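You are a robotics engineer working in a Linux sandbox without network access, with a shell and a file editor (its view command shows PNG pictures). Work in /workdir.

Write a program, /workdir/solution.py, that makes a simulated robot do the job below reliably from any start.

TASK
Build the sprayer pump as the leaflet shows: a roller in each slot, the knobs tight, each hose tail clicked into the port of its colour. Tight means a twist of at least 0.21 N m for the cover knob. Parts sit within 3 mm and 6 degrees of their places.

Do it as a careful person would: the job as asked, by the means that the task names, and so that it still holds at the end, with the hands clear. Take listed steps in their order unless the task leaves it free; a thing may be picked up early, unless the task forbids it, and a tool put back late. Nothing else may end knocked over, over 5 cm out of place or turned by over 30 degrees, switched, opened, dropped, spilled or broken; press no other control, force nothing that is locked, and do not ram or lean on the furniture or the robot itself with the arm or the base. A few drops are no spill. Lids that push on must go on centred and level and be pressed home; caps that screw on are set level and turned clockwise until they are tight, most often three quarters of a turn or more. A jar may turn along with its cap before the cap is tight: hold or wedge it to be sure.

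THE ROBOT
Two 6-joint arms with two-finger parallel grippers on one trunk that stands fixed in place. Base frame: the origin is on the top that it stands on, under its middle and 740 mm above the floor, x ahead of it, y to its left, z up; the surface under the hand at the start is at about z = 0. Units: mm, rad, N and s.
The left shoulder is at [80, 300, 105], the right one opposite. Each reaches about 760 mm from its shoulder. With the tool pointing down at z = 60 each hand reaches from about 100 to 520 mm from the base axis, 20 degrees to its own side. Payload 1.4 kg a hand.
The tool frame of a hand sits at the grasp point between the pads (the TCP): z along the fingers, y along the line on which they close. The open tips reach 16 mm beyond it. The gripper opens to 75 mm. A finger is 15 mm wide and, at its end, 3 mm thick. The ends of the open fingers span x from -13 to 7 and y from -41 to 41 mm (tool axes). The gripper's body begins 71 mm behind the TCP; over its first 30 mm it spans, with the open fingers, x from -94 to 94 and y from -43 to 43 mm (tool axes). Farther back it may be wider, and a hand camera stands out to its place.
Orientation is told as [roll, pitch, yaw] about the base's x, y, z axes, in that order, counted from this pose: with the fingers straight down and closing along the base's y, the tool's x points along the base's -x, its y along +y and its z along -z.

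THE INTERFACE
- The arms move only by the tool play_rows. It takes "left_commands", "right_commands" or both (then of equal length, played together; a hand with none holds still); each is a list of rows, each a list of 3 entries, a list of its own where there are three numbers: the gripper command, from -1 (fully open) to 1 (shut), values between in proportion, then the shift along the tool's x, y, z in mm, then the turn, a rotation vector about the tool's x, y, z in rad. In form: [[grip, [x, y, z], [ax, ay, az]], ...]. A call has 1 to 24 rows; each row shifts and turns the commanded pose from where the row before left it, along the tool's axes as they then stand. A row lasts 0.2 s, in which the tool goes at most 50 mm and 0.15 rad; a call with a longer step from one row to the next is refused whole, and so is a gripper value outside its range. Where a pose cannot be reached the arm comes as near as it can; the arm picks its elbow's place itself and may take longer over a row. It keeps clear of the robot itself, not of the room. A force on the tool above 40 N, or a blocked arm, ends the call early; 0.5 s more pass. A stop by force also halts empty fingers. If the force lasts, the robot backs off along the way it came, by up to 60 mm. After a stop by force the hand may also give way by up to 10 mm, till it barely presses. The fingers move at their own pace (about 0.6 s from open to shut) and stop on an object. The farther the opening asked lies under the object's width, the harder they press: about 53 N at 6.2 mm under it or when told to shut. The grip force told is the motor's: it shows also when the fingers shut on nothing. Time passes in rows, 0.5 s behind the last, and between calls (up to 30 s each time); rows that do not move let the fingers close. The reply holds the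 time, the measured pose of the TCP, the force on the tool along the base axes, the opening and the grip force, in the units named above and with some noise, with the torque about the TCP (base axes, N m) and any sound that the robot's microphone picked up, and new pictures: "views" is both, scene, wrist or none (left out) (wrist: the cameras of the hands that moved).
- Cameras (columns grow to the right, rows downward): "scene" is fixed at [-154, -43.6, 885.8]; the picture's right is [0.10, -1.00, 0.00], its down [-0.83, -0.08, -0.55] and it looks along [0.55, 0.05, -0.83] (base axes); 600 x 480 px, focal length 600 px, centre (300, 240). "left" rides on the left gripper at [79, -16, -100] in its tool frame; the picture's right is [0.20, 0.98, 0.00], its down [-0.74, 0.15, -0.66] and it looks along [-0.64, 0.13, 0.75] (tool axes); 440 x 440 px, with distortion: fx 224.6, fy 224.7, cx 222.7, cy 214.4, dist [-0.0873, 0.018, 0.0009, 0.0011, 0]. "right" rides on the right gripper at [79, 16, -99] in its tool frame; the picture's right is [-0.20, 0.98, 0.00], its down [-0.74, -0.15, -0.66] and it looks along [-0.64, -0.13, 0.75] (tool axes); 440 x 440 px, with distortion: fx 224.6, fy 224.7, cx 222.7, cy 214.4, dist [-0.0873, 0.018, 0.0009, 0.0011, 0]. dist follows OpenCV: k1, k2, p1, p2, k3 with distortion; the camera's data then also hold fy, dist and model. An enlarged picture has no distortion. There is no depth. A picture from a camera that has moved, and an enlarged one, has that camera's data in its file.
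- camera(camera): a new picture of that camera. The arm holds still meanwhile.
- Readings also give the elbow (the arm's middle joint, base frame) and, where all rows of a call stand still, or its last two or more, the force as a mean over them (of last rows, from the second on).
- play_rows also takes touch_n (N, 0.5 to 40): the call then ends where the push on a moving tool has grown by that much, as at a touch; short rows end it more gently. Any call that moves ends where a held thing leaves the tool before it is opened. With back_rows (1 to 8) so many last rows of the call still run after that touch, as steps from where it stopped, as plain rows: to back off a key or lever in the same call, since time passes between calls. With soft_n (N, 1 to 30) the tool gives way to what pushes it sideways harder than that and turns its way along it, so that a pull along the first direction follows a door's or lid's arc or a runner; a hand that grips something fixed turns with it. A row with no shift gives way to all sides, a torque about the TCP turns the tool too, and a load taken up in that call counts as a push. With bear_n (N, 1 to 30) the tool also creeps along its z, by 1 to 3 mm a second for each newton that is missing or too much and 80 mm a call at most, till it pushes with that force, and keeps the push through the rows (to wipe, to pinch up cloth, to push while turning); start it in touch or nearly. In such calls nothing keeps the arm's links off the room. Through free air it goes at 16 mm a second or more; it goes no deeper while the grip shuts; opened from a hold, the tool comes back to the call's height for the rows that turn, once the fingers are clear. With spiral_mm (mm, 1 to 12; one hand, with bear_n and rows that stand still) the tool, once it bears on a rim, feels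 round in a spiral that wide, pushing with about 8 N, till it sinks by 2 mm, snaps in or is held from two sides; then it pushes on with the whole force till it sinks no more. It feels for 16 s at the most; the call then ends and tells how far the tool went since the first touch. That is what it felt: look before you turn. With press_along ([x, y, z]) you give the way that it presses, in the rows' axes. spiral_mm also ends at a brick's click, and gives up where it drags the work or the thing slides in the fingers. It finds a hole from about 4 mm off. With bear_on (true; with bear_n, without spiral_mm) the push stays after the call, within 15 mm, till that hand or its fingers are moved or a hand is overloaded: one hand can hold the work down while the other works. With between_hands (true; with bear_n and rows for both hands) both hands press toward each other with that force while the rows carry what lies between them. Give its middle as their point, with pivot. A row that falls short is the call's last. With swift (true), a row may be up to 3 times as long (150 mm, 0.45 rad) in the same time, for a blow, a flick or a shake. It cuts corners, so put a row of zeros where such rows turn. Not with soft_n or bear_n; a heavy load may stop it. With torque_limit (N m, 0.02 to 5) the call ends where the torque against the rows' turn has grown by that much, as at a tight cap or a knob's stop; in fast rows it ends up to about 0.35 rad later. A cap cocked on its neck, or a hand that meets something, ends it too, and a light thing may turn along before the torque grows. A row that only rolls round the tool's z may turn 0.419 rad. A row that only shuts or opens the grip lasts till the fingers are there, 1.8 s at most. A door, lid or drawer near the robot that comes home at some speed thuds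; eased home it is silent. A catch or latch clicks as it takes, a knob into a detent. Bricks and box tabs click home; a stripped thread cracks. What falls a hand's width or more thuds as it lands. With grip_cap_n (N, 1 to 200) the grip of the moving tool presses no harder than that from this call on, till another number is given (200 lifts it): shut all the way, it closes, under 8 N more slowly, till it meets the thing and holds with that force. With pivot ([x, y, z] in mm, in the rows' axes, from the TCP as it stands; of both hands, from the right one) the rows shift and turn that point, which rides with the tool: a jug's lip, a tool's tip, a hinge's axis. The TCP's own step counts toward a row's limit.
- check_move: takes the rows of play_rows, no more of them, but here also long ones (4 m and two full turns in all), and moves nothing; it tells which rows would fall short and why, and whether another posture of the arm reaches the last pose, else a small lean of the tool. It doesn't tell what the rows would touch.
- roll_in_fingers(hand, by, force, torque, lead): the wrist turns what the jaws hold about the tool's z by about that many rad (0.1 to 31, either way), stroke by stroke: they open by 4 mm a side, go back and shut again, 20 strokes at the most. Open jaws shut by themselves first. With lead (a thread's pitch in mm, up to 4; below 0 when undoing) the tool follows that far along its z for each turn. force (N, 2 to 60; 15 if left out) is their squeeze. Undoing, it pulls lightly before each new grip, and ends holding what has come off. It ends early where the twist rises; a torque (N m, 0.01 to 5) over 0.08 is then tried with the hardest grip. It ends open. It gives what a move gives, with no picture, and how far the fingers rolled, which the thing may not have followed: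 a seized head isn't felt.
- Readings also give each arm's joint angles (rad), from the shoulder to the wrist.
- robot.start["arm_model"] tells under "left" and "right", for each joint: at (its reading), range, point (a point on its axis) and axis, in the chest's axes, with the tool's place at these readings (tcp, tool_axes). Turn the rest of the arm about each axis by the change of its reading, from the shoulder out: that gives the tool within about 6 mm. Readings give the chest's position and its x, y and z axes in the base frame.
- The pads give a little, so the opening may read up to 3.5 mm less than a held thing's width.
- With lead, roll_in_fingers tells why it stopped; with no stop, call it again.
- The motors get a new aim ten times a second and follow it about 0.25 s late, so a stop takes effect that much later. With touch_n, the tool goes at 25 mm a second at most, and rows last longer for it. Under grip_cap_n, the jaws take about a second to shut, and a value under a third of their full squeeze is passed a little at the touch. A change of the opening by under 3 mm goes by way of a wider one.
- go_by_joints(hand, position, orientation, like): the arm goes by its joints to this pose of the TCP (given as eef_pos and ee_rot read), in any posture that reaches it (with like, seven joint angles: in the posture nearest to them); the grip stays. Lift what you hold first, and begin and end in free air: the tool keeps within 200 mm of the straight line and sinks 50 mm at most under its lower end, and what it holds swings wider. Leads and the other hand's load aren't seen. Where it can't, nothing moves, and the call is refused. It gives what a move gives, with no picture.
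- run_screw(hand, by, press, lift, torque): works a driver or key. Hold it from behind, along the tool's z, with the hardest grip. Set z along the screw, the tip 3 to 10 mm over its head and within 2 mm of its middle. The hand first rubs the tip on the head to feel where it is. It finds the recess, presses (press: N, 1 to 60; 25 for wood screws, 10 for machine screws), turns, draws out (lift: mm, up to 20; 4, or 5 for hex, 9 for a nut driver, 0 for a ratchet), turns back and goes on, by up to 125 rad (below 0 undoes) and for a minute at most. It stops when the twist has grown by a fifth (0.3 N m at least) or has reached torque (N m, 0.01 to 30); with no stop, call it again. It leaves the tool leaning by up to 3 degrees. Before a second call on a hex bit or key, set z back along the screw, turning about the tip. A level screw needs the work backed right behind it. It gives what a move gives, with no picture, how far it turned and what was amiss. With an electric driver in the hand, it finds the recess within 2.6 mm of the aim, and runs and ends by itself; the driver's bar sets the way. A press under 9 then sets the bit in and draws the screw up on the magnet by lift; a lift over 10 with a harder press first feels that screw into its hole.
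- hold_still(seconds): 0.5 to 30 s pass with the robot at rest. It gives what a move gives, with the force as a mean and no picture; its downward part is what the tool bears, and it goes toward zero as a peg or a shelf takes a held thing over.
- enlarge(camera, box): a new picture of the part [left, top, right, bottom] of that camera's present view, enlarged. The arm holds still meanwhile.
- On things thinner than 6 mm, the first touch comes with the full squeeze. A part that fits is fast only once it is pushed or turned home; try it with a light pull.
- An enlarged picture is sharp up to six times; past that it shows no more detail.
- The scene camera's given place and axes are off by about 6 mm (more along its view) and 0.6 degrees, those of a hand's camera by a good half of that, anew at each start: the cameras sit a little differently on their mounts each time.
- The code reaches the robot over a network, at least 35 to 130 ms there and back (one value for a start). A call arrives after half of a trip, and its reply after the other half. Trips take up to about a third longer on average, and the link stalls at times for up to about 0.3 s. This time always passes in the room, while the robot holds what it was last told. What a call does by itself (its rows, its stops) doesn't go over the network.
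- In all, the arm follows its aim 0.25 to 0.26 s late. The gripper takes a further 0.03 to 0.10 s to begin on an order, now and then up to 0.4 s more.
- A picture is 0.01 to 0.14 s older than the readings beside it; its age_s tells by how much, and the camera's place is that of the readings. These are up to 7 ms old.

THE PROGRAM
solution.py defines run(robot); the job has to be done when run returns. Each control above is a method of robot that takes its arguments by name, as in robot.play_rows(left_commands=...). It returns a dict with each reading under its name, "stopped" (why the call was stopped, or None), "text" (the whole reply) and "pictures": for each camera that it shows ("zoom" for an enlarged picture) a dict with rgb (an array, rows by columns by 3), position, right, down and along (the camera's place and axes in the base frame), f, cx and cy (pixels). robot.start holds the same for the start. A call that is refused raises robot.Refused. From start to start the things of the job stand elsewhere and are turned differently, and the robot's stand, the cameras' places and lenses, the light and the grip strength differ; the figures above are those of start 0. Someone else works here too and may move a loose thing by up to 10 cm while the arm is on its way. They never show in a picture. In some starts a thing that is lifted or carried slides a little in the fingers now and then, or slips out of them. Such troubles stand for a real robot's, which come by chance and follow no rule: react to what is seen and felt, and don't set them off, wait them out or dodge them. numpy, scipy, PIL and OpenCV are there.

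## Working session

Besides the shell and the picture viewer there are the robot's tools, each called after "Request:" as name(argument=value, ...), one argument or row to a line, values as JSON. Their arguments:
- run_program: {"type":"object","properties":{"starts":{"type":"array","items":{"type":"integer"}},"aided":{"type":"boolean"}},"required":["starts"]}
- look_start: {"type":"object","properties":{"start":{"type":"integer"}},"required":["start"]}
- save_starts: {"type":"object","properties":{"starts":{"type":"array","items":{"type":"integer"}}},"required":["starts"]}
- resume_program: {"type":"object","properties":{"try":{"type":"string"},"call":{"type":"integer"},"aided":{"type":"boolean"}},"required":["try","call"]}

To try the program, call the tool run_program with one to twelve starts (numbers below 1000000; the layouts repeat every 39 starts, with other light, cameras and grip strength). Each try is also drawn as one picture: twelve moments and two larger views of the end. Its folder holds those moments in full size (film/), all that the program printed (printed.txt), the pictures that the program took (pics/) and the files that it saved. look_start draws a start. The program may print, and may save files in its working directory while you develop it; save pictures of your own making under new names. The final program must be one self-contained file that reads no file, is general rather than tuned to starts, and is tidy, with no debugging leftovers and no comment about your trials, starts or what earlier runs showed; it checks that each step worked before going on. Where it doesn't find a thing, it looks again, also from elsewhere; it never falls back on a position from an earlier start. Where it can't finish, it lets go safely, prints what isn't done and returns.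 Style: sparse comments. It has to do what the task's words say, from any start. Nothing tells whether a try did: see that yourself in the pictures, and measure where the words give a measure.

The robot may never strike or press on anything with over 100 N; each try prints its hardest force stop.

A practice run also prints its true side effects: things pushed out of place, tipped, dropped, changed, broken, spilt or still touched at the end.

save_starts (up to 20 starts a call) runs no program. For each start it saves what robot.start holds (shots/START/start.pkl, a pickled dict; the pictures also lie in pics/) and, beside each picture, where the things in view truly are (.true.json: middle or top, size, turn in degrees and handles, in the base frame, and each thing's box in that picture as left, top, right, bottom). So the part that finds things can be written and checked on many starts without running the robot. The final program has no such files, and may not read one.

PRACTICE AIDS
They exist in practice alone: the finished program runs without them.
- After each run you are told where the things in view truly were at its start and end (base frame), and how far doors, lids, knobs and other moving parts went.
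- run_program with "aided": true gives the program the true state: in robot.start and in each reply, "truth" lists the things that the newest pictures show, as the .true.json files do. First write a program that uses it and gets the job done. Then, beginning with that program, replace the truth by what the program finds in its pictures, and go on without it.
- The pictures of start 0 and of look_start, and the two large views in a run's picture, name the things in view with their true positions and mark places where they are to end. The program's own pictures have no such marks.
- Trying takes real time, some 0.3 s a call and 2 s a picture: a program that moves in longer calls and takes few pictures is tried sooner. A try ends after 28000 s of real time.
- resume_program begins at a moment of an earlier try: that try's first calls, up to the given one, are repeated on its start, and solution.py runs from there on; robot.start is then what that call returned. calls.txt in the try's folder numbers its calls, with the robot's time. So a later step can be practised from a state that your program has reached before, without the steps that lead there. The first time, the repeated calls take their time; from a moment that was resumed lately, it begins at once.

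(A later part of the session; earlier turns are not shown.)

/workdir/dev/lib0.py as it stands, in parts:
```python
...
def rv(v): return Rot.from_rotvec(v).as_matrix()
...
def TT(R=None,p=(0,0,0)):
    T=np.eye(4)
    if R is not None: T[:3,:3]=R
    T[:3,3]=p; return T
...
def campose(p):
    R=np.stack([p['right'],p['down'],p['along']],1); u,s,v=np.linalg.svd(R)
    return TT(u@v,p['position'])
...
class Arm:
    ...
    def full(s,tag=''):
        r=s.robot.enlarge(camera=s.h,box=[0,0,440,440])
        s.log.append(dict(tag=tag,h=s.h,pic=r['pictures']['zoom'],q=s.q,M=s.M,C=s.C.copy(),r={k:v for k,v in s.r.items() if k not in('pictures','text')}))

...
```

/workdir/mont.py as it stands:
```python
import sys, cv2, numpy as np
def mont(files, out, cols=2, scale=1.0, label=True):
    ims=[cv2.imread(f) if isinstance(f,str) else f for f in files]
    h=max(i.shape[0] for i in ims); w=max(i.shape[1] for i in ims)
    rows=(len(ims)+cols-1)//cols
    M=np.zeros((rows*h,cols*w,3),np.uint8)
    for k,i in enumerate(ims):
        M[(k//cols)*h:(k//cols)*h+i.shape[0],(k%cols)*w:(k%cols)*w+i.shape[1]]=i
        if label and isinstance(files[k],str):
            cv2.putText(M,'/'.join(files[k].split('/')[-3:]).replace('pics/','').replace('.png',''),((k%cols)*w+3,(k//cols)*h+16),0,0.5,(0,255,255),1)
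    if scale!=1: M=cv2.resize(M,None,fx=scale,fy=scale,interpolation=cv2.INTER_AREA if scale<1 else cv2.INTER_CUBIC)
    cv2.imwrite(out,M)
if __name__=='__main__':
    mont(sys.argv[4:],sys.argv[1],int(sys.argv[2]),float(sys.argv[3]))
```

```bash
cd /workdir; R=runs/$(ls runs | tail -1); cut -c1-250 $R/printed.txt | tail -22; F=($(ls $R/pics/*zoom.png));  python3 mont.py tmp/a.png 5 0.8 ${F[@]:16:15}; python3 -c "import matplotlib; print(matplotlib.__version__)"; python3 - <<EOF
import pickle,numpy as np
np.set_printoptions(suppress=True,precision=1,linewidth=200)
rec=pickle.load(open('$R/fric.pkl','rb'))
for qc,q,qr,F,T in rec: print((qc-rec[0][0])*1e3,(q-qc)*1e3,F,T)
EOF
```

```text
v t 62.2 p [391.2  86.1 130.3] err [0.4 0.6 0.3] [-0.06 -0.54  0.69] F [-6.1, 5.3, -4.0] [0.0, -0.13, 0.06] w 75.0 0.1  []
v t 64.1 p [410.4  71.  131.9] err [0.3 1.1 1.9] [-0.14 -0.76  0.86] F [-5.0, 3.6, -2.3] [0.02, -0.07, 0.04] w 75.0 0.2  []
v t 68.4 p [315.8  86.5 119. ] err [-0.7  1.4 -1. ] [ 0.67  0.34 -1.09] F [4.8, -4.2, -0.1] [0.05, 0.01, -0.02] w 75.0 0.1  []
v t 69.7 p [346.8  59.1 109.7] err [-0.3 -0.2 -0.3] [-0.2  -0.5  -0.51] F [-7.1, 6.1, -3.6] [0.01, -0.11, -0.07] w 75.0 0.1  []
v t 71.3 p [278.3 116.6 158.4] err [ 0.1 -0.7 -1.6] [ 0.1  -0.24 -0.4 ] F [5.2, -4.1, 2.5] [0.01, -0.09, -0.08] w 75.0 0.0  []
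v t 74.2 p [254.7   7.4 128. ] err [-0.7  2.9 -2. ] [ 0.35  0.23 -0.8 ] F [-4.8, 6.9, -2.0] [0.08, 0.01, -0.05] w 75.0 0.0  []
v t 78.8 p [384.9 161.3 130.1] err [-0.6  2.3  0.1] [0.53 0.05 0.75] F [3.4, -2.4, 1.8] [0.11, -0.01, 0.05] w 75.0 0.1  []
v t 81.8 p [326.5  76.9 219.1] err [ 2.4 -1.8 -0.9] [-0.46 -0.06 -0.89] F [3.4, 0.2, -1.2] [-0.05, -0.05, -0.09] w 75.0 0.1  []
v t 84.0 p [329.2  41.5 189.5] err [-0.8  1.5 -0.5] [ 0.61 -0.19 -0.66] F [-6.2, 4.2, -4.9] [0.09, -0.02, -0.08] w 75.0 0.1  []
v t 87.7 p [366.6  79.4 188.2] err [-0.6 -0.5 -1.8] [-0.46  0.43  0.86] F [6.2, -6.2, 4.4] [-0.06, 0.03, 0.05] w 75.0 0.0  []
rotor t 92.8 p [522.  139.7 143. ] err [ 3.9 -0.9  3. ] [ 0.11 -0.83  0.24] F [-8.7, 2.4, -3.0] [0.03, -0.09, 0.05] w 75.0 0.1  []
rotor t 95.4 p [489.8 118.2 122.8] err [-0.5  2.1 -2.2] [ 0.99  0.27 -0.72] F [-2.0, 1.0, -1.6] [0.11, 0.01, -0.06] w 75.0 0.0  []
rotor t 99.2 p [509.5 174.3 123.3] err [-2.  -2.7 -1.7] [-0.45  0.79  0.67] F [11.0, -4.7, 3.9] [-0.03, 0.08, 0.05] w 75.0 0.1  []
rotor t 102.1 p [558.6 126.9 141.4] err [-2.   1.1  1.4] [ 0.15  0.43 -0.69] F [-0.6, 1.3, -0.5] [0.02, 0.05, -0.08] w 75.0 0.0  []
cover t 107.2 p [ 251.2 -126.3  140.1] err [-1.5 -4.5  0.1] [-0.68  0.11  0.43] F [2.0, -3.5, 2.1] [-0.12, 0.01, 0.05] w 75.0 0.0  []
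cover t 109.6 p [ 217.5 -117.   121.9] err [ 1.7  1.6 -3.1] [ 0.55 -0.31 -0.77] F [4.5, -9.8, 2.8] [0.03, -0.05, -0.08] w 75.0 0.1  []
cover t 113.3 p [271.4 -91.6 121.6] err [-3.   0.2 -3.4] [0.15 0.73 0.74] F [5.4, -12.6, 3.8] [0.0, 0.09, 0.04] w 75.0 0.0  []
cover t 116.3 p [ 271.  -160.6  137.5] err [-0.4  2.1 -2.5] [ 0.62  0.16 -0.91] F [3.5, -6.6, 1.8] [0.09, 0.1, -0.1] w 75.0 0.0  []
knob t 121.0 p [193.9  14.  140. ] err [ 0.4 -0.1  0. ] [0.01 0.26 0.45] F [-1.9, 6.9, -3.1] [0.01, 0.05, 0.08] w 75.0 0.1  []
knob t 123.5 p [157.4  17.6 125. ] err [0.8 0.6 0. ] [ 0.45  0.42 -0.76] F [2.8, -7.2, 2.1] [0.02, 0.06, -0.08] w 75.0 0.0  []
knob t 127.1 p [212.6  43.7 124.6] err [-2.4 -0.6 -0.4] [0.17 0.19 0.79] F [1.9, -6.7, 2.3] [0.02, 0.1, 0.1] w 75.0 0.1  []
knob t 129.4 p [213.6 -27.2 137.9] err [ 1.  -0.5 -2.1] [-0.54 -0.06 -0.82] F [-2.0, 7.2, -3.1] [-0.05, -0.03, -0.08] w 75.0 0.0  []
[0. 0. 0. 0. 0. 0.] [-4.3 -5.4  7.8 -2.4 -9.3 -1.5] [-5.6, 5.4, -3.0] [-0.05, 0.03, 0.01]
[ 2.  2.  2.  4.  4. 10.] [ -4.5  -3.5   1.2  -5.7 -13.3 -11.7] [-3.6, 5.3, -1.5] [-0.07, -0.02, -0.07]
[ 4.  4.  4.  8.  8. 20.] [ -2.7  -6.3   4.3  -9.9  -8.3 -11.1] [1.4, -0.5, 1.2] [-0.07, -0.01, -0.12]
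[ 6.  6.  6. 12. 12. 30.] [ -5.5   0.2  -2.9  -5.3 -13.3 -15. ] [-6.9, 5.7, -2.7] [-0.13, 0.0, -0.08]
[ 8.  8.  8. 16. 16. 40.] [ -2.1  -4.7  -2.1  -8.1 -10.5 -14.7] [-0.4, 1.2, 2.3] [-0.08, -0.03, -0.12]
[10. 10. 10. 20. 20. 50.] [ -2.2  -1.6  -5.6  -6.5 -11.8 -12.9] [-1.3, 2.2, 0.9] [-0.08, 0.02, -0.06]
[12. 12. 12. 24. 24. 60.] [ -3.   -2.9  -3.7  -7.8 -11.2 -10.8] [-0.4, 0.7, 1.1] [-0.15, -0.02, -0.06]
[14. 14. 14. 28. 28. 70.] [ -1.4   1.6  -7.7   0.   -9.8 -12.1] [-5.3, 5.4, -3.3] [-0.1, 0.0, -0.06]
[16. 16. 16. 32. 32. 80.] [ -0.2  -1.4  -1.6  -3.5  -7.8 -12. ] [1.7, 0.6, 2.7] [-0.08, 0.02, -0.08]
[18. 18. 18. 36. 36. 90.] [ -1.5  -2.7   1.7  -5.3 -11.2 -12.3] [-5.7, 5.8, -4.0] [-0.12, 0.0, -0.09]
[16. 16. 16. 32. 32. 80.] [-0.7  0.3  1.4  4.1 -7.5 -2.5] [6.4, -4.6, 1.3] [-0.03, 0.09, -0.04]
[14. 14. 14. 28. 28. 70.] [-0.6  2.   3.3  7.3 -4.5  6.6] [1.8, -2.3, -1.6] [0.01, 0.09, 0.08]
[12. 12. 12. 24. 24. 60.] [ 1.3  4.5 -2.  10.2  1.2  9.5] [1.7, -1.7, -0.2] [0.04, 0.06, 0.03]
[10. 10. 10. 20. 20. 50.] [ 1.4  7.7 -8.9 13.5  3.5 10.6] [2.4, -2.8, 1.0] [0.03, 0.03, 0.06]
[ 8.  8.  8. 16. 16. 40.] [ 0.9  5.9  0.   3.1  5.7 11.1] [5.7, -5.9, 2.1] [0.07, 0.02, 0.08]
[ 6.  6.  6. 12. 12. 30.] [ 1.5  5.4  0.7  5.7  9.5 11.8] [3.2, -3.1, -0.1] [0.11, 0.02, 0.05]
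[ 4.  4.  4.  8.  8. 20.] [ 1.7  5.3  2.   6.4 13.2 12. ] [-0.1, -0.7, -3.0] [0.09, 0.03, 0.05]
[ 2.  2.  2.  4.  4. 10.] [ 1.1  3.  -2.   8.3  9.6 10.6] [2.4, -3.3, 0.3] [0.07, -0.01, 0.11]
[0. 0. 0. 0. 0. 0.] [-2.2  5.5 -7.1 12.7  4.5  8.5] [-1.4, -0.6, -0.2] [0.05, -0.01, 0.09]
[ -2.  -2.  -2.  -4.  -4. -10.] [ 0.8  2.  -0.2  9.2  7.3 11.5] [5.7, -6.4, 1.2] [0.09, 0.01, 0.08]
[ -4.  -4.  -4.  -8.  -8. -20.] [ 2.6  4.5 -1.6 13.1  9.9 14.5] [0.4, -0.5, -2.9] [0.11, 0.03, 0.05]
[ -6.  -6.  -6. -12. -12. -30.] [-1.1  1.   2.3  8.7  8.3 12.1] [4.0, -4.0, 0.5] [0.1, 0.02, 0.09]
[ -8.  -8.  -8. -16. -16. -40.] [ 0.6  2.1  2.9  9.   8.7 15. ] [-0.8, 0.2, -3.3] [0.09, 0.03, 0.11]
[-10. -10. -10. -20. -20. -50.] [ 3.6  7.2 -5.5 14.4 12.8 17.1] [0.1, -1.7, -1.5] [0.07, 0.0, 0.05]
[-12. -12. -12. -24. -24. -60.] [ 2.2  1.6  0.8  8.9  9.6 15.2] [6.8, -6.6, 3.2] [0.09, 0.0, 0.06]
[-14. -14. -14. -28. -28. -70.] [ 2.4  1.3  3.4  8.7 11.3 16.7] [0.7, -1.4, -2.7] [0.08, 0.03, 0.09]
[-16. -16. -16. -32. -32. -80.] [ 2.8  3.3  1.4 10.9 12.7 17.5] [0.4, -1.7, -1.6] [0.12, 0.03, 0.06]
[-18. -18. -18. -36. -36. -90.] [-0.2  3.2  3.3  7.8  6.4  9.2] [3.5, -3.1, -0.7] [0.13, 0.01, 0.09]
[ -20.  -20.  -20.  -40.  -40. -100.] [ 1.5  3.1  5.4  8.1  7.9 11.2] [2.4, -3.3, -0.1] [0.12, 0.03, 0.1]
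[ -22.  -22.  -22.  -44.  -44. -110.] [ 0.3  4.4 -0.8 11.4  8.1 10.7] [4.9, -6.4, 2.4] [0.05, -0.03, 0.06]
[ -20.  -20.  -20.  -40.  -40. -100.] [-1.7  3.  -3.6  7.6  4.1  0.7] [4.1, -4.8, 1.0] [0.06, 0.01, 0.03]
[-18. -18. -18. -36. -36. -90.] [-0.8  1.5 -3.   4.3  2.7 -8.6] [4.2, -3.4, 1.5] [0.02, -0.01, -0.08]
[-16. -16. -16. -32. -32. -80.] [-2.1 -0.8 -0.4 -1.  -1.6 -9.3] [-2.5, 3.4, -4.0] [-0.02, -0.07, -0.03]
[-14. -14. -14. -28. -28. -70.] [ -2.9  -4.   -0.5  -4.9  -5.4 -11.4] [-3.7, 3.2, -2.2] [-0.07, -0.02, -0.04]
[-12. -12. -12. -24. -24. -60.] [ -2.7  -3.   -1.1  -5.5  -6.2 -11.7] [-3.0, 3.7, -1.1] [-0.09, -0.04, -0.1]
[-10. -10. -10. -20. -20. -50.] [ -3.3  -2.6   4.7  -7.9  -9.1 -12.7] [3.0, -0.5, 2.2] [-0.06, 0.04, -0.11]
[ -8.  -8.  -8. -16. -16. -40.] [ -4.1  -0.1   0.3  -4.3 -10.7 -14.9] [-6.1, 6.1, -4.4] [-0.07, -0.04, -0.06]
[ -6.  -6.  -6. -12. -12. -30.] [ -0.1  -4.    2.8  -7.2  -8.8 -13.2] [-3.5, 3.8, -1.4] [-0.08, -0.02, -0.1]
[ -4.  -4.  -4.  -8.  -8. -20.] [ -0.9  -1.8  -0.6  -5.3  -8.3 -13.3] [-5.5, 5.9, -3.4] [-0.08, -0.02, -0.08]
[ -2.  -2.  -2.  -4.  -4. -10.] [ -1.6  -2.7  -2.   -3.1  -9.9 -13.3] [-5.2, 6.1, -2.8] [-0.06, 0.0, -0.11]
[0. 0. 0. 0. 0. 0.] [  0.2  -4.2  -0.8  -3.9  -7.6 -12.7] [1.4, -0.3, 1.6] [-0.06, -0.02, -0.03]
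[ 2.  2.  2.  4.  4. 10.] [ -1.9  -5.3   0.2  -6.8  -8.8 -14.1] [-0.3, 1.0, 1.9] [-0.11, 0.0, -0.06]
[ 4.  4.  4.  8.  8. 20.] [ -3.8  -7.3   5.1  -9.9 -12.2 -16. ] [0.4, 0.1, 2.4] [-0.1, 0.01, -0.09]
[ 6.  6.  6. 12. 12. 30.] [  0.7  -7.6   5.6  -9.9  -8.9 -12.7] [-1.5, 1.6, -1.5] [-0.09, 0.0, -0.11]
[0. 0. 0. 0. 0. 0.] [ 2.6 -0.4  4.8  0.7  2.9 15.1] [-4.7, 3.7, -3.0] [0.01, 0.06, 0.08]
[ 8.  8.  8. 16. 16. 40.] [ 1.1 -0.4 -5.3 -7.  -7.7 -9.5] [-2.4, 3.1, 0.1] [-0.09, 0.01, -0.07]
[ -2.  -2.  -2.  -4.  -4. -10.] [ 4.2  7.5 -8.7 14.2 11.6 13. ] [4.5, -5.2, 1.8] [0.06, 0.0, 0.09]
[10. 10. 10. 20. 20. 50.] [ -3.2  -5.3   0.8 -11.2 -11.4 -16.9] [-1.2, 1.1, 2.0] [-0.06, -0.02, -0.08]
[ 2.  2.  2.  4.  4. 10.] [1.4 0.3 7.2 0.6 2.3 8.9] [0.0, 0.2, -1.9] [0.05, 0.04, 0.09]
[ 6.  6.  6. 12. 12. 30.] [ -0.9  -2.8  -0.4  -6.7  -5.5 -10.4] [-1.4, 1.6, 0.9] [-0.08, 0.01, -0.09]
[ 4.  4.  4.  8.  8. 20.] [-0.2 -3.   4.3 -3.2 -1.5 -0.7] [-0.3, -0.2, 0.3] [0.03, 0.02, 0.01]
[ -8.  -8.  -8. -16. -16. -40.] [ 4.2  2.9  2.2 12.9 13.7 14.5] [0.0, -1.8, -2.4] [0.09, 0.02, 0.09]
[ 8.  8.  8. 16. 16. 40.] [ -4.9  -9.5   1.9  -7.3 -11.5 -20.4] [0.6, 0.3, 1.7] [-0.07, 0.01, -0.07]
[ 4.  4.  4.  8.  8. 20.] [-0.1 -3.8  2.3  5.7 -0.6  5.3] [-2.3, 4.1, -1.5] [-0.01, 0.06, 0.04]Traceback (most recent call last):
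  File "<string>", line 1, in <module>
    import matplotlib; print(matplotlib.__version__)
    ^^^^^^^^^^^^^^^^^
ModuleNotFoundError: No module named 'matplotlib'
```

View /workdir/tmp/a.png

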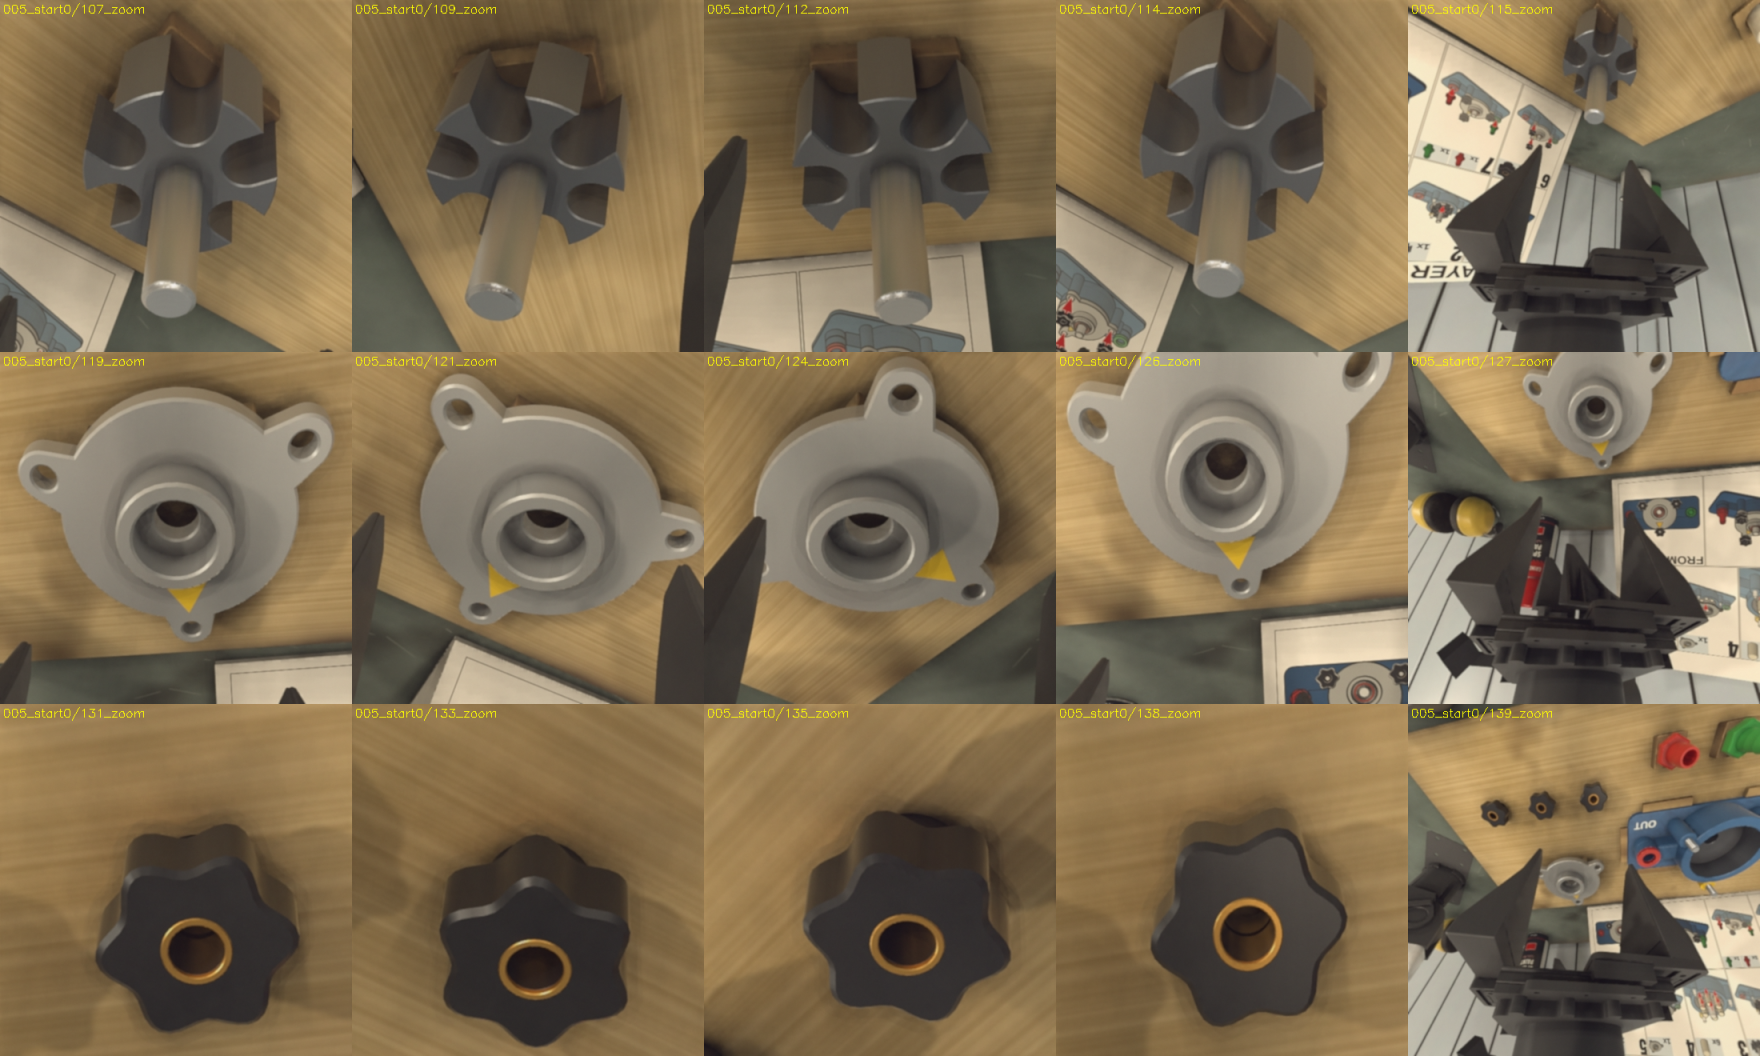

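```bash
cd /workdir; python3 - <<'EOF'
import json
print([x for x in json.load(open('shots/5/pics/000_scene.true.json'))['things'] if 'body' in x['name']])
import numpy as np
c=json.load(open('runs/002_start0/pics/008_zoom.json'))
def back(u,v,z):
    d=np.array(c['along'])+np.array(c['right'])*(u-c['cx'])/c['f']+np.array(c['down'])*(v-c['cy'])/c['f']
    p=np.array(c['position'])+d*(z-c['position'][2])/d[2]
    q=p[:2]-[370,40]; return np.round([(-q[0]-q[1])*.7071,(q[0]-q[1])*.7071],1)
for n,u,v,z in [('green',183,113,52),('red',406,348,52),('bore',289,208,62),('hole',283,253,30),('ys',379,132,84),('s1',181,160,84),('s2',307,294,84),('boreL',210,208,62),('boreR',369,208,62),('outR',390,208,62),('redR',438,348,52),('redI',424,348,52),('holeR',301,253,30)]:
    print(n,back(u,v,z))
EOF
cat > dev/vis0.py <<'EOF'
import numpy as np, cv2, pickle
from lib0 import *
from scipy.ndimage import map_coordinates
def proj(pic,X):
    return X[...,:2]/X[...,2:3]*pic['f']+[pic['cx'],pic['cy']]
def tr(T,X): return X@T[:3,:3].T+T[:3,3]
def circ(c,r,n=60,a0=0,a1=2*np.pi):
    a=a0+(np.arange(n)+.5)/n*(a1-a0); u=np.stack([np.cos(a),np.sin(a),0*a],1)
    return np.array(c)+r*u, np.stack([-u[:,1],u[:,0],0*a],1)
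def draw(im,pic,T,X,col=(0,255,255),s=2):
    for u in (proj(pic,tr(T,X))+HALF+.5)*s-.5:
        if np.all(np.abs(u)<5000): cv2.circle(im,(int(round(u[0]*8)),int(round(u[1]*8))),6,col,-1,cv2.LINE_AA,3)
HALF=-0.5
def big(pic,s=2,gain=1): return cv2.resize(np.clip(pic['rgb'][...,::-1]*float(gain),0,255).astype(np.uint8),None,fx=s,fy=s,interpolation=cv2.INTER_CUBIC)
EOF
cat > dev/t2.py <<'EOF'
import sys; sys.path.insert(0,'/workdir/dev'); sys.path.insert(0,'/workdir')
from vis0 import *; from mont import mont
log=pickle.load(open('/workdir/runs/005_start0/log.pkl','rb'))
TP=TT(rv([0,0,np.radians(-135)]),[370,40,0])
ims=[]
for e in log[:12]:
    pic=e['pic']; T=np.linalg.inv(campose(pic))@TP; im=big(pic,1)
    for c,r in [((0,0,62),37),((0,0,62),46),((75,0,52),15),((-75,0,52),15),((0,54,84),4)]:
        draw(im,pic,T,circ(c,r)[0],s=1)
    ims.append(im)
mont(ims,'/workdir/tmp/a.png',4)
EOF
python3 dev/t2.py
```

```text
[{'name': 'pump body', 'centre': [370.0, 40.0, 49.0], 'size': [216.0, 112.0, 70.0], 'yaw': -135.0, 'tilt': 0, 'foot_top_z': [14.0, 84.0], 'box': [307, 246, 363, 305]}]
green [-85.   -7.2]
red [87. -7.]
bore [-2.3 -5. ]
hole [ -0.5 -11.4]
ys [ 2.7 46.3]
s1 [-44.1 -35.8]
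s2 [ 50.6 -35.4]
boreL [-26.2 -34. ]
boreR [21.9 24.4]
outR [28.2 32.1]
redR [96.3  4.3]
redI [92.2 -0.6]
holeR [ 5.1 -4.7]
```

View /workdir/tmp/a.png

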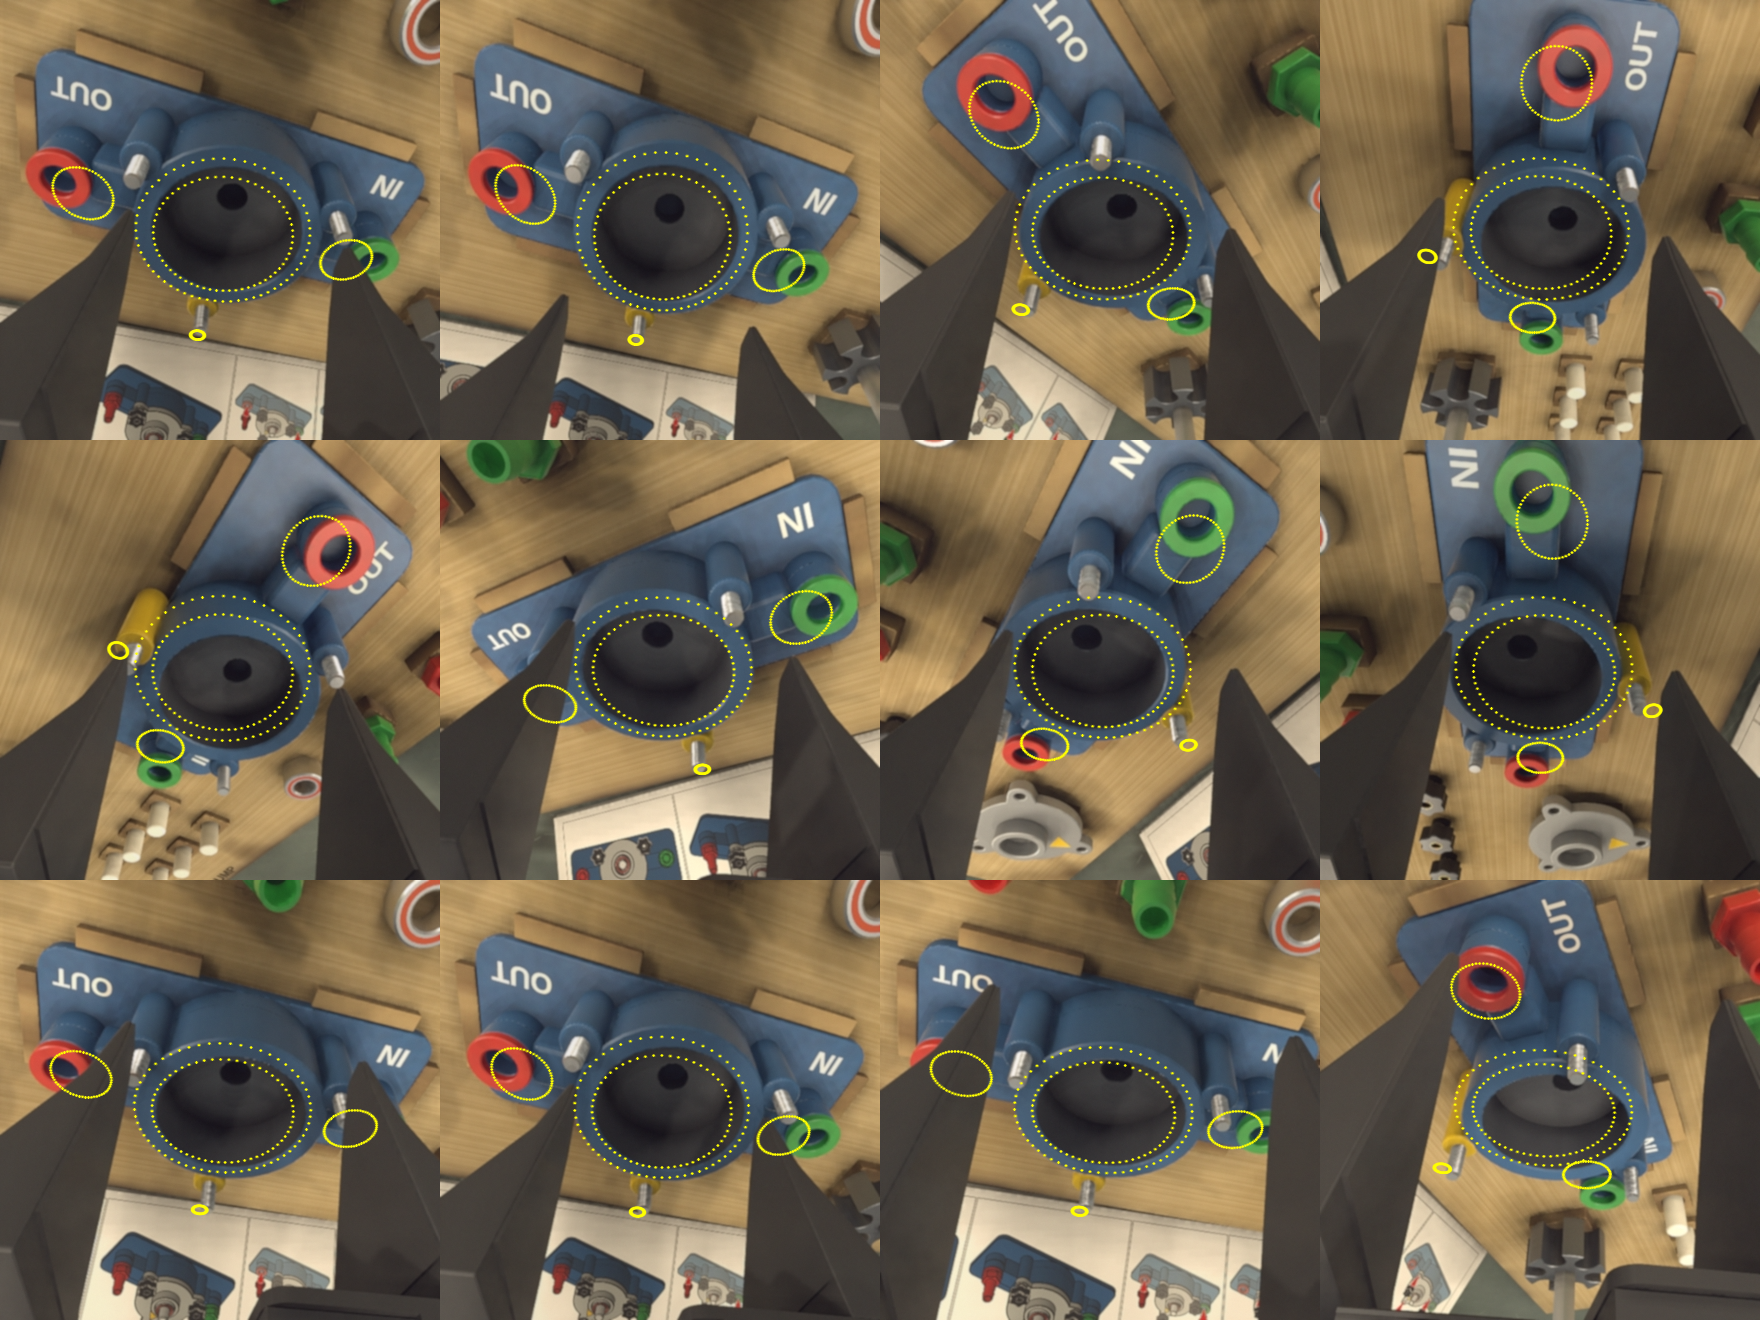

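```bash
cd /workdir; cat >> dev/vis0.py <<'EOF'
from scipy.optimize import least_squares
def prep(pic):
    if 'F' not in pic: pic['F']=cv2.GaussianBlur(pic['rgb'].astype(np.float32),(0,0),0.8)
    return pic['F']
def samp(F,u):
    u=(u+HALF).astype(np.float32)
    return cv2.remap(F,u[...,0],u[...,1],cv2.INTER_LINEAR,borderMode=cv2.BORDER_REPLICATE)
FE=dict(blue=(-1,0,1),red=(1,-1,0),green=(-.5,1,-.5),lum=(.33,.34,.33),yellow=(.5,.5,-1),warm=(1,0,-1))
def find(pic,u,n,W,thr,L):
    """n points to the side where feature W is lower"""
    t=np.arange(-L-3,L+3.01,0.5); P=samp(prep(pic),u[:,None]+n[:,None]*t[None,:,None])
    G=np.linalg.norm(P[:,2:]-P[:,:-2],axis=2)[:,4:-4]
    Lg=np.log(P+8); f=(Lg*W[:,None,:]).sum(2); J=f[:,:-10]-f[:,10:]
    anyw=np.abs(W).sum(1)==0; J[anyw]=G[anyw]/10
    tt=t[5:-5]; pk=(G[:,1:-1]>=G[:,:-2])&(G[:,1:-1]>G[:,2:])&(J[:,1:-1]>thr[:,None])
    S=pk*np.minimum(J[:,1:-1],3*thr[:,None])*np.sqrt(G[:,1:-1])*np.exp(-.5*(tt[1:-1]/(0.7*L))**2)
    k=S.argmax(1)+1; i=np.arange(len(k)); a,b,c=G[i,k-1],G[i,k],G[i,k+1]
    d=tt[k]+0.5*np.clip(0.5*(a-c)/np.minimum(a-2*b+c,-1e-6),-.5,.5)
    h,w=pic['rgb'].shape[:2]
    ok=(S.max(1)>0)&(u[:,0]>3)&(u[:,1]>3)&(u[:,0]<w-3)&(u[:,1]<h-3)
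    return d,ok
class E:
    """edge list: X point, O offset pointing to 'outside' """
    def __init__(s,cam): s.X=[];s.O=[];s.T=[];s.W=[];s.th=[];s.id=[];s.cam=cam;s.names=[]
    def add(s,name,X,Tn,O,fe,thr,keep=None):
        w=np.zeros(3) if fe is None else np.array(FE[fe.lstrip('-')])*(-1 if fe[0]=='-' else 1)
        if name not in s.names: s.names.append(name)
        s.X.append(X);s.T.append(Tn);s.O.append(O);s.W.append(np.tile(w,(len(X),1)));s.th.append(np.full(len(X),thr) if keep is None else np.where(keep,thr,1e9));s.id.append(np.full(len(X),s.names.index(name)))
    def circle(s,name,c,r,fe,thr,n=60,side=None,lim=0.1):
        X,Tn=circ(c,r,n); O=(X-c)/r; v=s.cam[:2]-np.array(c)[:2]; dp=O[:,:2]@v/np.linalg.norm(v)
        s.add(name,X,Tn,O,fe,thr,None if side is None else dp*side>lim)
    def line(s,name,a,b,o,fe,thr,n=20,keep=None):
        a=np.array(a,float);b=np.array(b,float); X=a+(b-a)*((np.arange(n)+.5)/n)[:,None]
        s.add(name,X,np.tile((b-a)/np.linalg.norm(b-a),(n,1)),np.tile(o,(n,1)).astype(float),fe,thr,keep)
    def sides(s,name,c,r,z0,z1,fe,thr,n=8,r1=None):
        v=s.cam[:2]-np.array(c)[:2]; D=np.linalg.norm(v); a=np.arctan2(v[1],v[0]); b=np.arccos(min(1,r/D))
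        for sg in (-1,1):
            o=np.array([np.cos(a+sg*b),np.sin(a+sg*b),0]); p=np.r_[c[:2],0]
            s.line(name,p+o*r+[0,0,z0],p+o*(r1 or r)+[0,0,z1],o,fe,thr,n)
    def done(s):
        for k in ('X','O','T','W','th','id'): setattr(s,k,np.concatenate(getattr(s,k)))
        return s
def match(pic,T,e,L):
    u=proj(pic,tr(T,e.X)); t=proj(pic,tr(T,e.X+.1*e.T))-u; o=proj(pic,tr(T,e.X+.1*e.O))-u
    n=np.stack([t[:,1],-t[:,0]],1); n/=np.linalg.norm(n,axis=1)[:,None]+1e-12; n*=np.sign((n*o).sum(1))[:,None]
    d,ok=find(pic,u,n,e.W,e.th,L)
    return u+n*d[:,None],n,ok
def delta(x): return TT(rv(x[3:6]*0.01),x[:3])
def bundle(pics,Ts,model,par,free,Ls,prior=1e-3,shared=False,verbose=True):
    par=dict(par); Ts=[T.copy() for T in Ts]; N=len(pics)
    for L in Ls:
        cams=[np.linalg.inv(T)[:3,3] for T in Ts]
        ms=[match(p,T,model(par,c),L) for p,T,c in zip(pics,Ts,cams)]
        for it in range(3):
            nf=len(free); H=np.zeros((6*N+nf,)*2); g=np.zeros(6*N+nf); R=[]
            for i,(p,T,c,(m,n,ok)) in enumerate(zip(pics,Ts,cams,ms)):
                e=model(par,c); f=lambda T,X:((proj(p,tr(T,X))-m)*n).sum(1)[ok]
                r=f(T,e.X); J=[(f(T@delta(np.eye(6)[k]*1e-3),e.X)-r)/1e-3 for k in range(6)]
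                J+=[(f(T,model({**par,k:par[k]+1e-3},c).X)-r)/1e-3 for k in free]; J=np.array(J).T
                w=1/(1+(r/max(0.4,L/5))**2)**2; idx=np.r_[6*i:6*i+6,6*N:6*N+nf]
                H[np.ix_(idx,idx)]+=J.T@(J*w[:,None]); g[idx]+=J.T@(w*r); R.append((r,e.id[ok],w))
            dx=-np.linalg.solve(H+prior*np.eye(len(g)),g)
            Ts=[T@delta(dx[6*i:6*i+6]) for i,T in enumerate(Ts)]
            for j,k in enumerate(free): par[k]+=dx[6*N+j]
    if verbose:
        r=np.concatenate([x[0] for x in R]); ids=np.concatenate([x[1] for x in R])
        print(' '.join(f"{nm}:{(ids==k).sum()}/{np.median(r[ids==k]):.2f}/{np.median(np.abs(r[ids==k])):.2f}" for k,nm in enumerate(e.names) if (ids==k).any()))
        print({k:round(float(v),2) for k,v in par.items()})
    return Ts,par
def show(pic,T,model,par,s=1,gain=1):
    e=model(par,np.linalg.inv(T)[:3,3]); m,n,ok=match(pic,T,e,3); im=big(pic,s,gain)
    r=np.abs(((proj(pic,tr(T,e.X))-m)*n).sum(1)); good=ok&(r<1)
    draw(im,pic,T,e.X[good],(0,255,255),s); draw(im,pic,T,e.X[~good&(e.th<1e8)],(255,0,255),s); return im
EOF
cat > dev/m_pump.py <<'EOF'
import sys; sys.path.insert(0,'/workdir/dev'); sys.path.insert(0,'/workdir')
from vis0 import *; from mont import mont
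def model(p,cam):
    e=E(cam)
    e.circle('bore',(0,0,p['H']),p['Rb'],'-blue',.2,90)
    e.circle('outer',(0,0,p['H2']),p['Ro'],'blue',.3,60,-1)
    for s,f in ((1,'red'),(-1,'green')):
        e.circle('po',(s*p['px'],p['py'],p['pz']),p['pr'],f,.25,40,-1,-0.0)
        e.circle('pi',(s*p['px'],p['py'],p['pzi']),p['pri'],'-'+f,.25,30,1,0.0)
        e.circle('pi2',(s*p['px'],p['py'],p['pzi2']),p['pri2'],'-'+f,.25,30,-1,0.3)
        e.line('end',(s*p['L'],-30,p['zp']),(s*p['L'],30,p['zp']),(s,0,0),'blue',.3,15)
        for x0,x1 in ((55,92),(-92,-55)):
            e.line('side',(x0,s*p['W'],p['zp']),(x1,s*p['W'],p['zp']),(0,s,0),'blue',.3,10)
    e.circle('hole',(p['hx'],p['hy'],p['hz']),p['hr'],'-lum',.15,30)
    for x,y in ((0,p['s0']),(p['sx'],p['sy']),(-p['sx'],p['sy'])):
        e.sides('stud',(x,y),p['sr'],72,81,None,.5,5)
        e.circle('studtop',(x,y,p['sz']),p['srt'],None,.5,14,-1,0.2)
    e.sides('post',(0,p['s0']),p['yr'],35,60,'yellow',.2,8)
    return e.done()
if __name__=='__main__':
    log=[e for e in pickle.load(open('/workdir/runs/005_start0/log.pkl','rb')) if e['tag']=='pump']
    TP=TT(rv([0,0,np.radians(-135)]),[370,40,0])@TT(None,[0,-6,0])
    pics=[e['pic'] for e in log]; Ts=[np.linalg.inv(campose(p))@TP for p in pics]
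    par=dict(H=62,H2=62,Rb=38.5,Ro=47,px=86,py=0,pz=52,pr=14,pzi=52,pri=8.5,pzi2=52,pri2=8,L=108,W=47,zp=22,hx=0,hy=-4,hz=30,hr=8,s0=55,sx=47.6,sy=-27.5,sr=4,sz=84,srt=3.7,yr=8)
    Ts,par=bundle(pics,Ts,model,par,[],[25,20,15,10],prior=1)
    fr=[k for k in par if k not in('L','H')]
    Ts,par=bundle(pics,Ts,model,par,['Rb','Ro','px','pz','pzi','pzi2','W','zp','hy','hz','hr','s0','sx','sy','pr'],[10,8,8,6,6],prior=1)
    Ts,par=bundle(pics,Ts,model,par,fr,[5,4,4,3,3,2.5],prior=0.1)
    pickle.dump((Ts,par),open('/workdir/tmp/pumpba.pkl','wb'))
    mont([show(p,T,model,par,2) for p,T in zip(pics,Ts)][:8:2],'/workdir/tmp/a.png',2)
    np.set_printoptions(suppress=True,precision=1,linewidth=200)
    for e,T in zip(log,Ts):
        C=TP@np.linalg.inv(T); D=C@np.linalg.inv(campose(e['pic'])); print(tr(D,e['M'][:3,3])-e['M'][:3,3],np.degrees(lg(D[:3,:3])),e['q']*57.3)
EOF
time python3 dev/m_pump.py
```

```text
bore:1380/0.71/0.75 outer:345/-1.62/1.63 po:556/-1.59/1.65 pi:382/0.52/0.62 pi2:315/3.92/3.92 end:325/0.92/1.34 side:525/-2.74/3.13 hole:474/-0.79/0.96 stud:468/0.69/0.93 studtop:273/5.25/5.55 post:113/0.15/2.95
{'H': 62.0, 'H2': 62.0, 'Rb': 38.5, 'Ro': 47.0, 'px': 86.0, 'py': 0.0, 'pz': 52.0, 'pr': 14.0, 'pzi': 52.0, 'pri': 8.5, 'pzi2': 52.0, 'pri2': 8.0, 'L': 108.0, 'W': 47.0, 'zp': 22.0, 'hx': 0.0, 'hy': -4.0, 'hz': 30.0, 'hr': 8.0, 's0': 55.0, 'sx': 47.6, 'sy': -27.5, 'sr': 4.0, 'sz': 84.0, 'srt': 3.7, 'yr': 8.0}
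bore:1383/0.01/0.18 outer:324/-0.01/0.27 po:545/0.04/0.23 pi:356/0.04/0.18 pi2:283/-0.01/0.46 end:300/-0.00/0.20 side:503/-0.00/0.21 hole:472/0.00/0.31 stud:452/0.26/0.44 studtop:219/4.68/4.74 post:117/-0.33/1.23
{'H': 62.0, 'H2': 62.0, 'Rb': 37.48, 'Ro': 47.51, 'px': 85.12, 'py': 0.0, 'pz': 52.62, 'pr': 14.7, 'pzi': 53.29, 'pri': 8.5, 'pzi2': 48.4, 'pri2': 8.0, 'L': 108.0, 'W': 48.55, 'zp': 18.32, 'hx': 0.0, 'hy': -4.87, 'hz': 31.04, 'hr': 8.39, 's0': 55.98, 'sx': 47.09, 'sy': -27.14, 'sr': 4.0, 'sz': 84.0, 'srt': 3.7, 'yr': 8.0}
bore:1363/-0.01/0.17 outer:311/-0.01/0.23 po:540/0.02/0.22 pi:353/0.03/0.19 pi2:278/-0.04/0.42 end:278/0.00/0.14 side:486/0.00/0.18 hole:459/0.02/0.21 stud:423/0.10/0.36 studtop:61/-0.09/1.01 post:94/-0.11/0.72
{'H': 62.0, 'H2': 62.43, 'Rb': 37.46, 'Ro': 47.15, 'px': 85.11, 'py': 0.08, 'pz': 52.49, 'pr': 14.75, 'pzi': 53.09, 'pri': 8.39, 'pzi2': 48.16, 'pri2': 8.11, 'L': 108.0, 'W': 48.55, 'zp': 18.38, 'hx': -0.19, 'hy': -4.86, 'hz': 31.04, 'hr': 8.42, 's0': 55.86, 'sx': 47.09, 'sy': -27.11, 'sr': 3.98, 'sz': 84.38, 'srt': 3.73, 'yr': 8.3}
[ 1.6 -1.8 -7.4] [-0.3  0.1  0.2] [39.9 31.1 63.7 84.6 90.4  0.4]
[ 0.4 -0.2 -7.8] [-0.   0.5  0.1] [40.  35.5 53.9 84.2 90.3  0.5]
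[ 0.9 -0.5 -7.7] [-0.2  0.7 -0.1] [40.4 30.1 66.4 83.9 90.3 39.6]
[ 0.4 -0.5 -7.6] [-0.6  0.5 -0.1] [40.7 30.5 64.2 84.8 90.3 80.1]
[-1.7 -2.7 -6.8] [-0.9  0.3 -0.4] [ 39.5  30.5  64.4  84.9  90.3 107.3]
[ 0.4 -1.  -8.5] [-0.2  0.   0.2] [ 39.2  29.5  67.4  83.5  90.3 -40.4]
[-0.2 -3.4 -7.8] [-0.3 -0.   0. ] [ 39.2  30.   65.3  84.2  90.3 -74.7]
[-0.5 -3.2 -8.3] [-0.5 -0.1  0.1] [  39.2   30.6   64.2   84.6   90.3 -103.3]
[-0.3 -2.7 -7.7] [-0.1  0.4 -0.4] [40.1 24.2 76.6 79.9 90.3 -1. ]
[ 0.3 -2.8 -7.6] [-0.2  0.2 -0.2] [40.2 33.5 64.6 81.5 90.2 -0.4]
[ 0.4 -3.  -7.9] [-0.3  0.1  0. ] [40.2 13.  82.5 84.5 90.2 -0.3]
[ 0.6 -0.6 -7.7] [-0.3  0.6 -0.2] [49.8 21.5 78.2 80.7 90.1 66.2]
[ 0.  -3.5 -7.8] [-0.5 -0.1  0. ] [ 29.9  21.8  77.5  81.   90.4 -66.8]
[-0.5 -2.  -8.7] [-0.2  0.4 -0.6] [39.8 15.8 63.9 84.  89.3 -1.1]
[-1.5 -2.5 -7.6] [-0.1  0.6 -0.7] [39.4 22.5 62.1 84.3 89.5 38.6]
[-0.5 -3.  -8.8] [-0.1  0.4  0.3] [ 40.6  23.9  60.5  85.4  90.4 -44.5]
real	0m48.694s
user	0m46.405s
sys	0m0.621s
```

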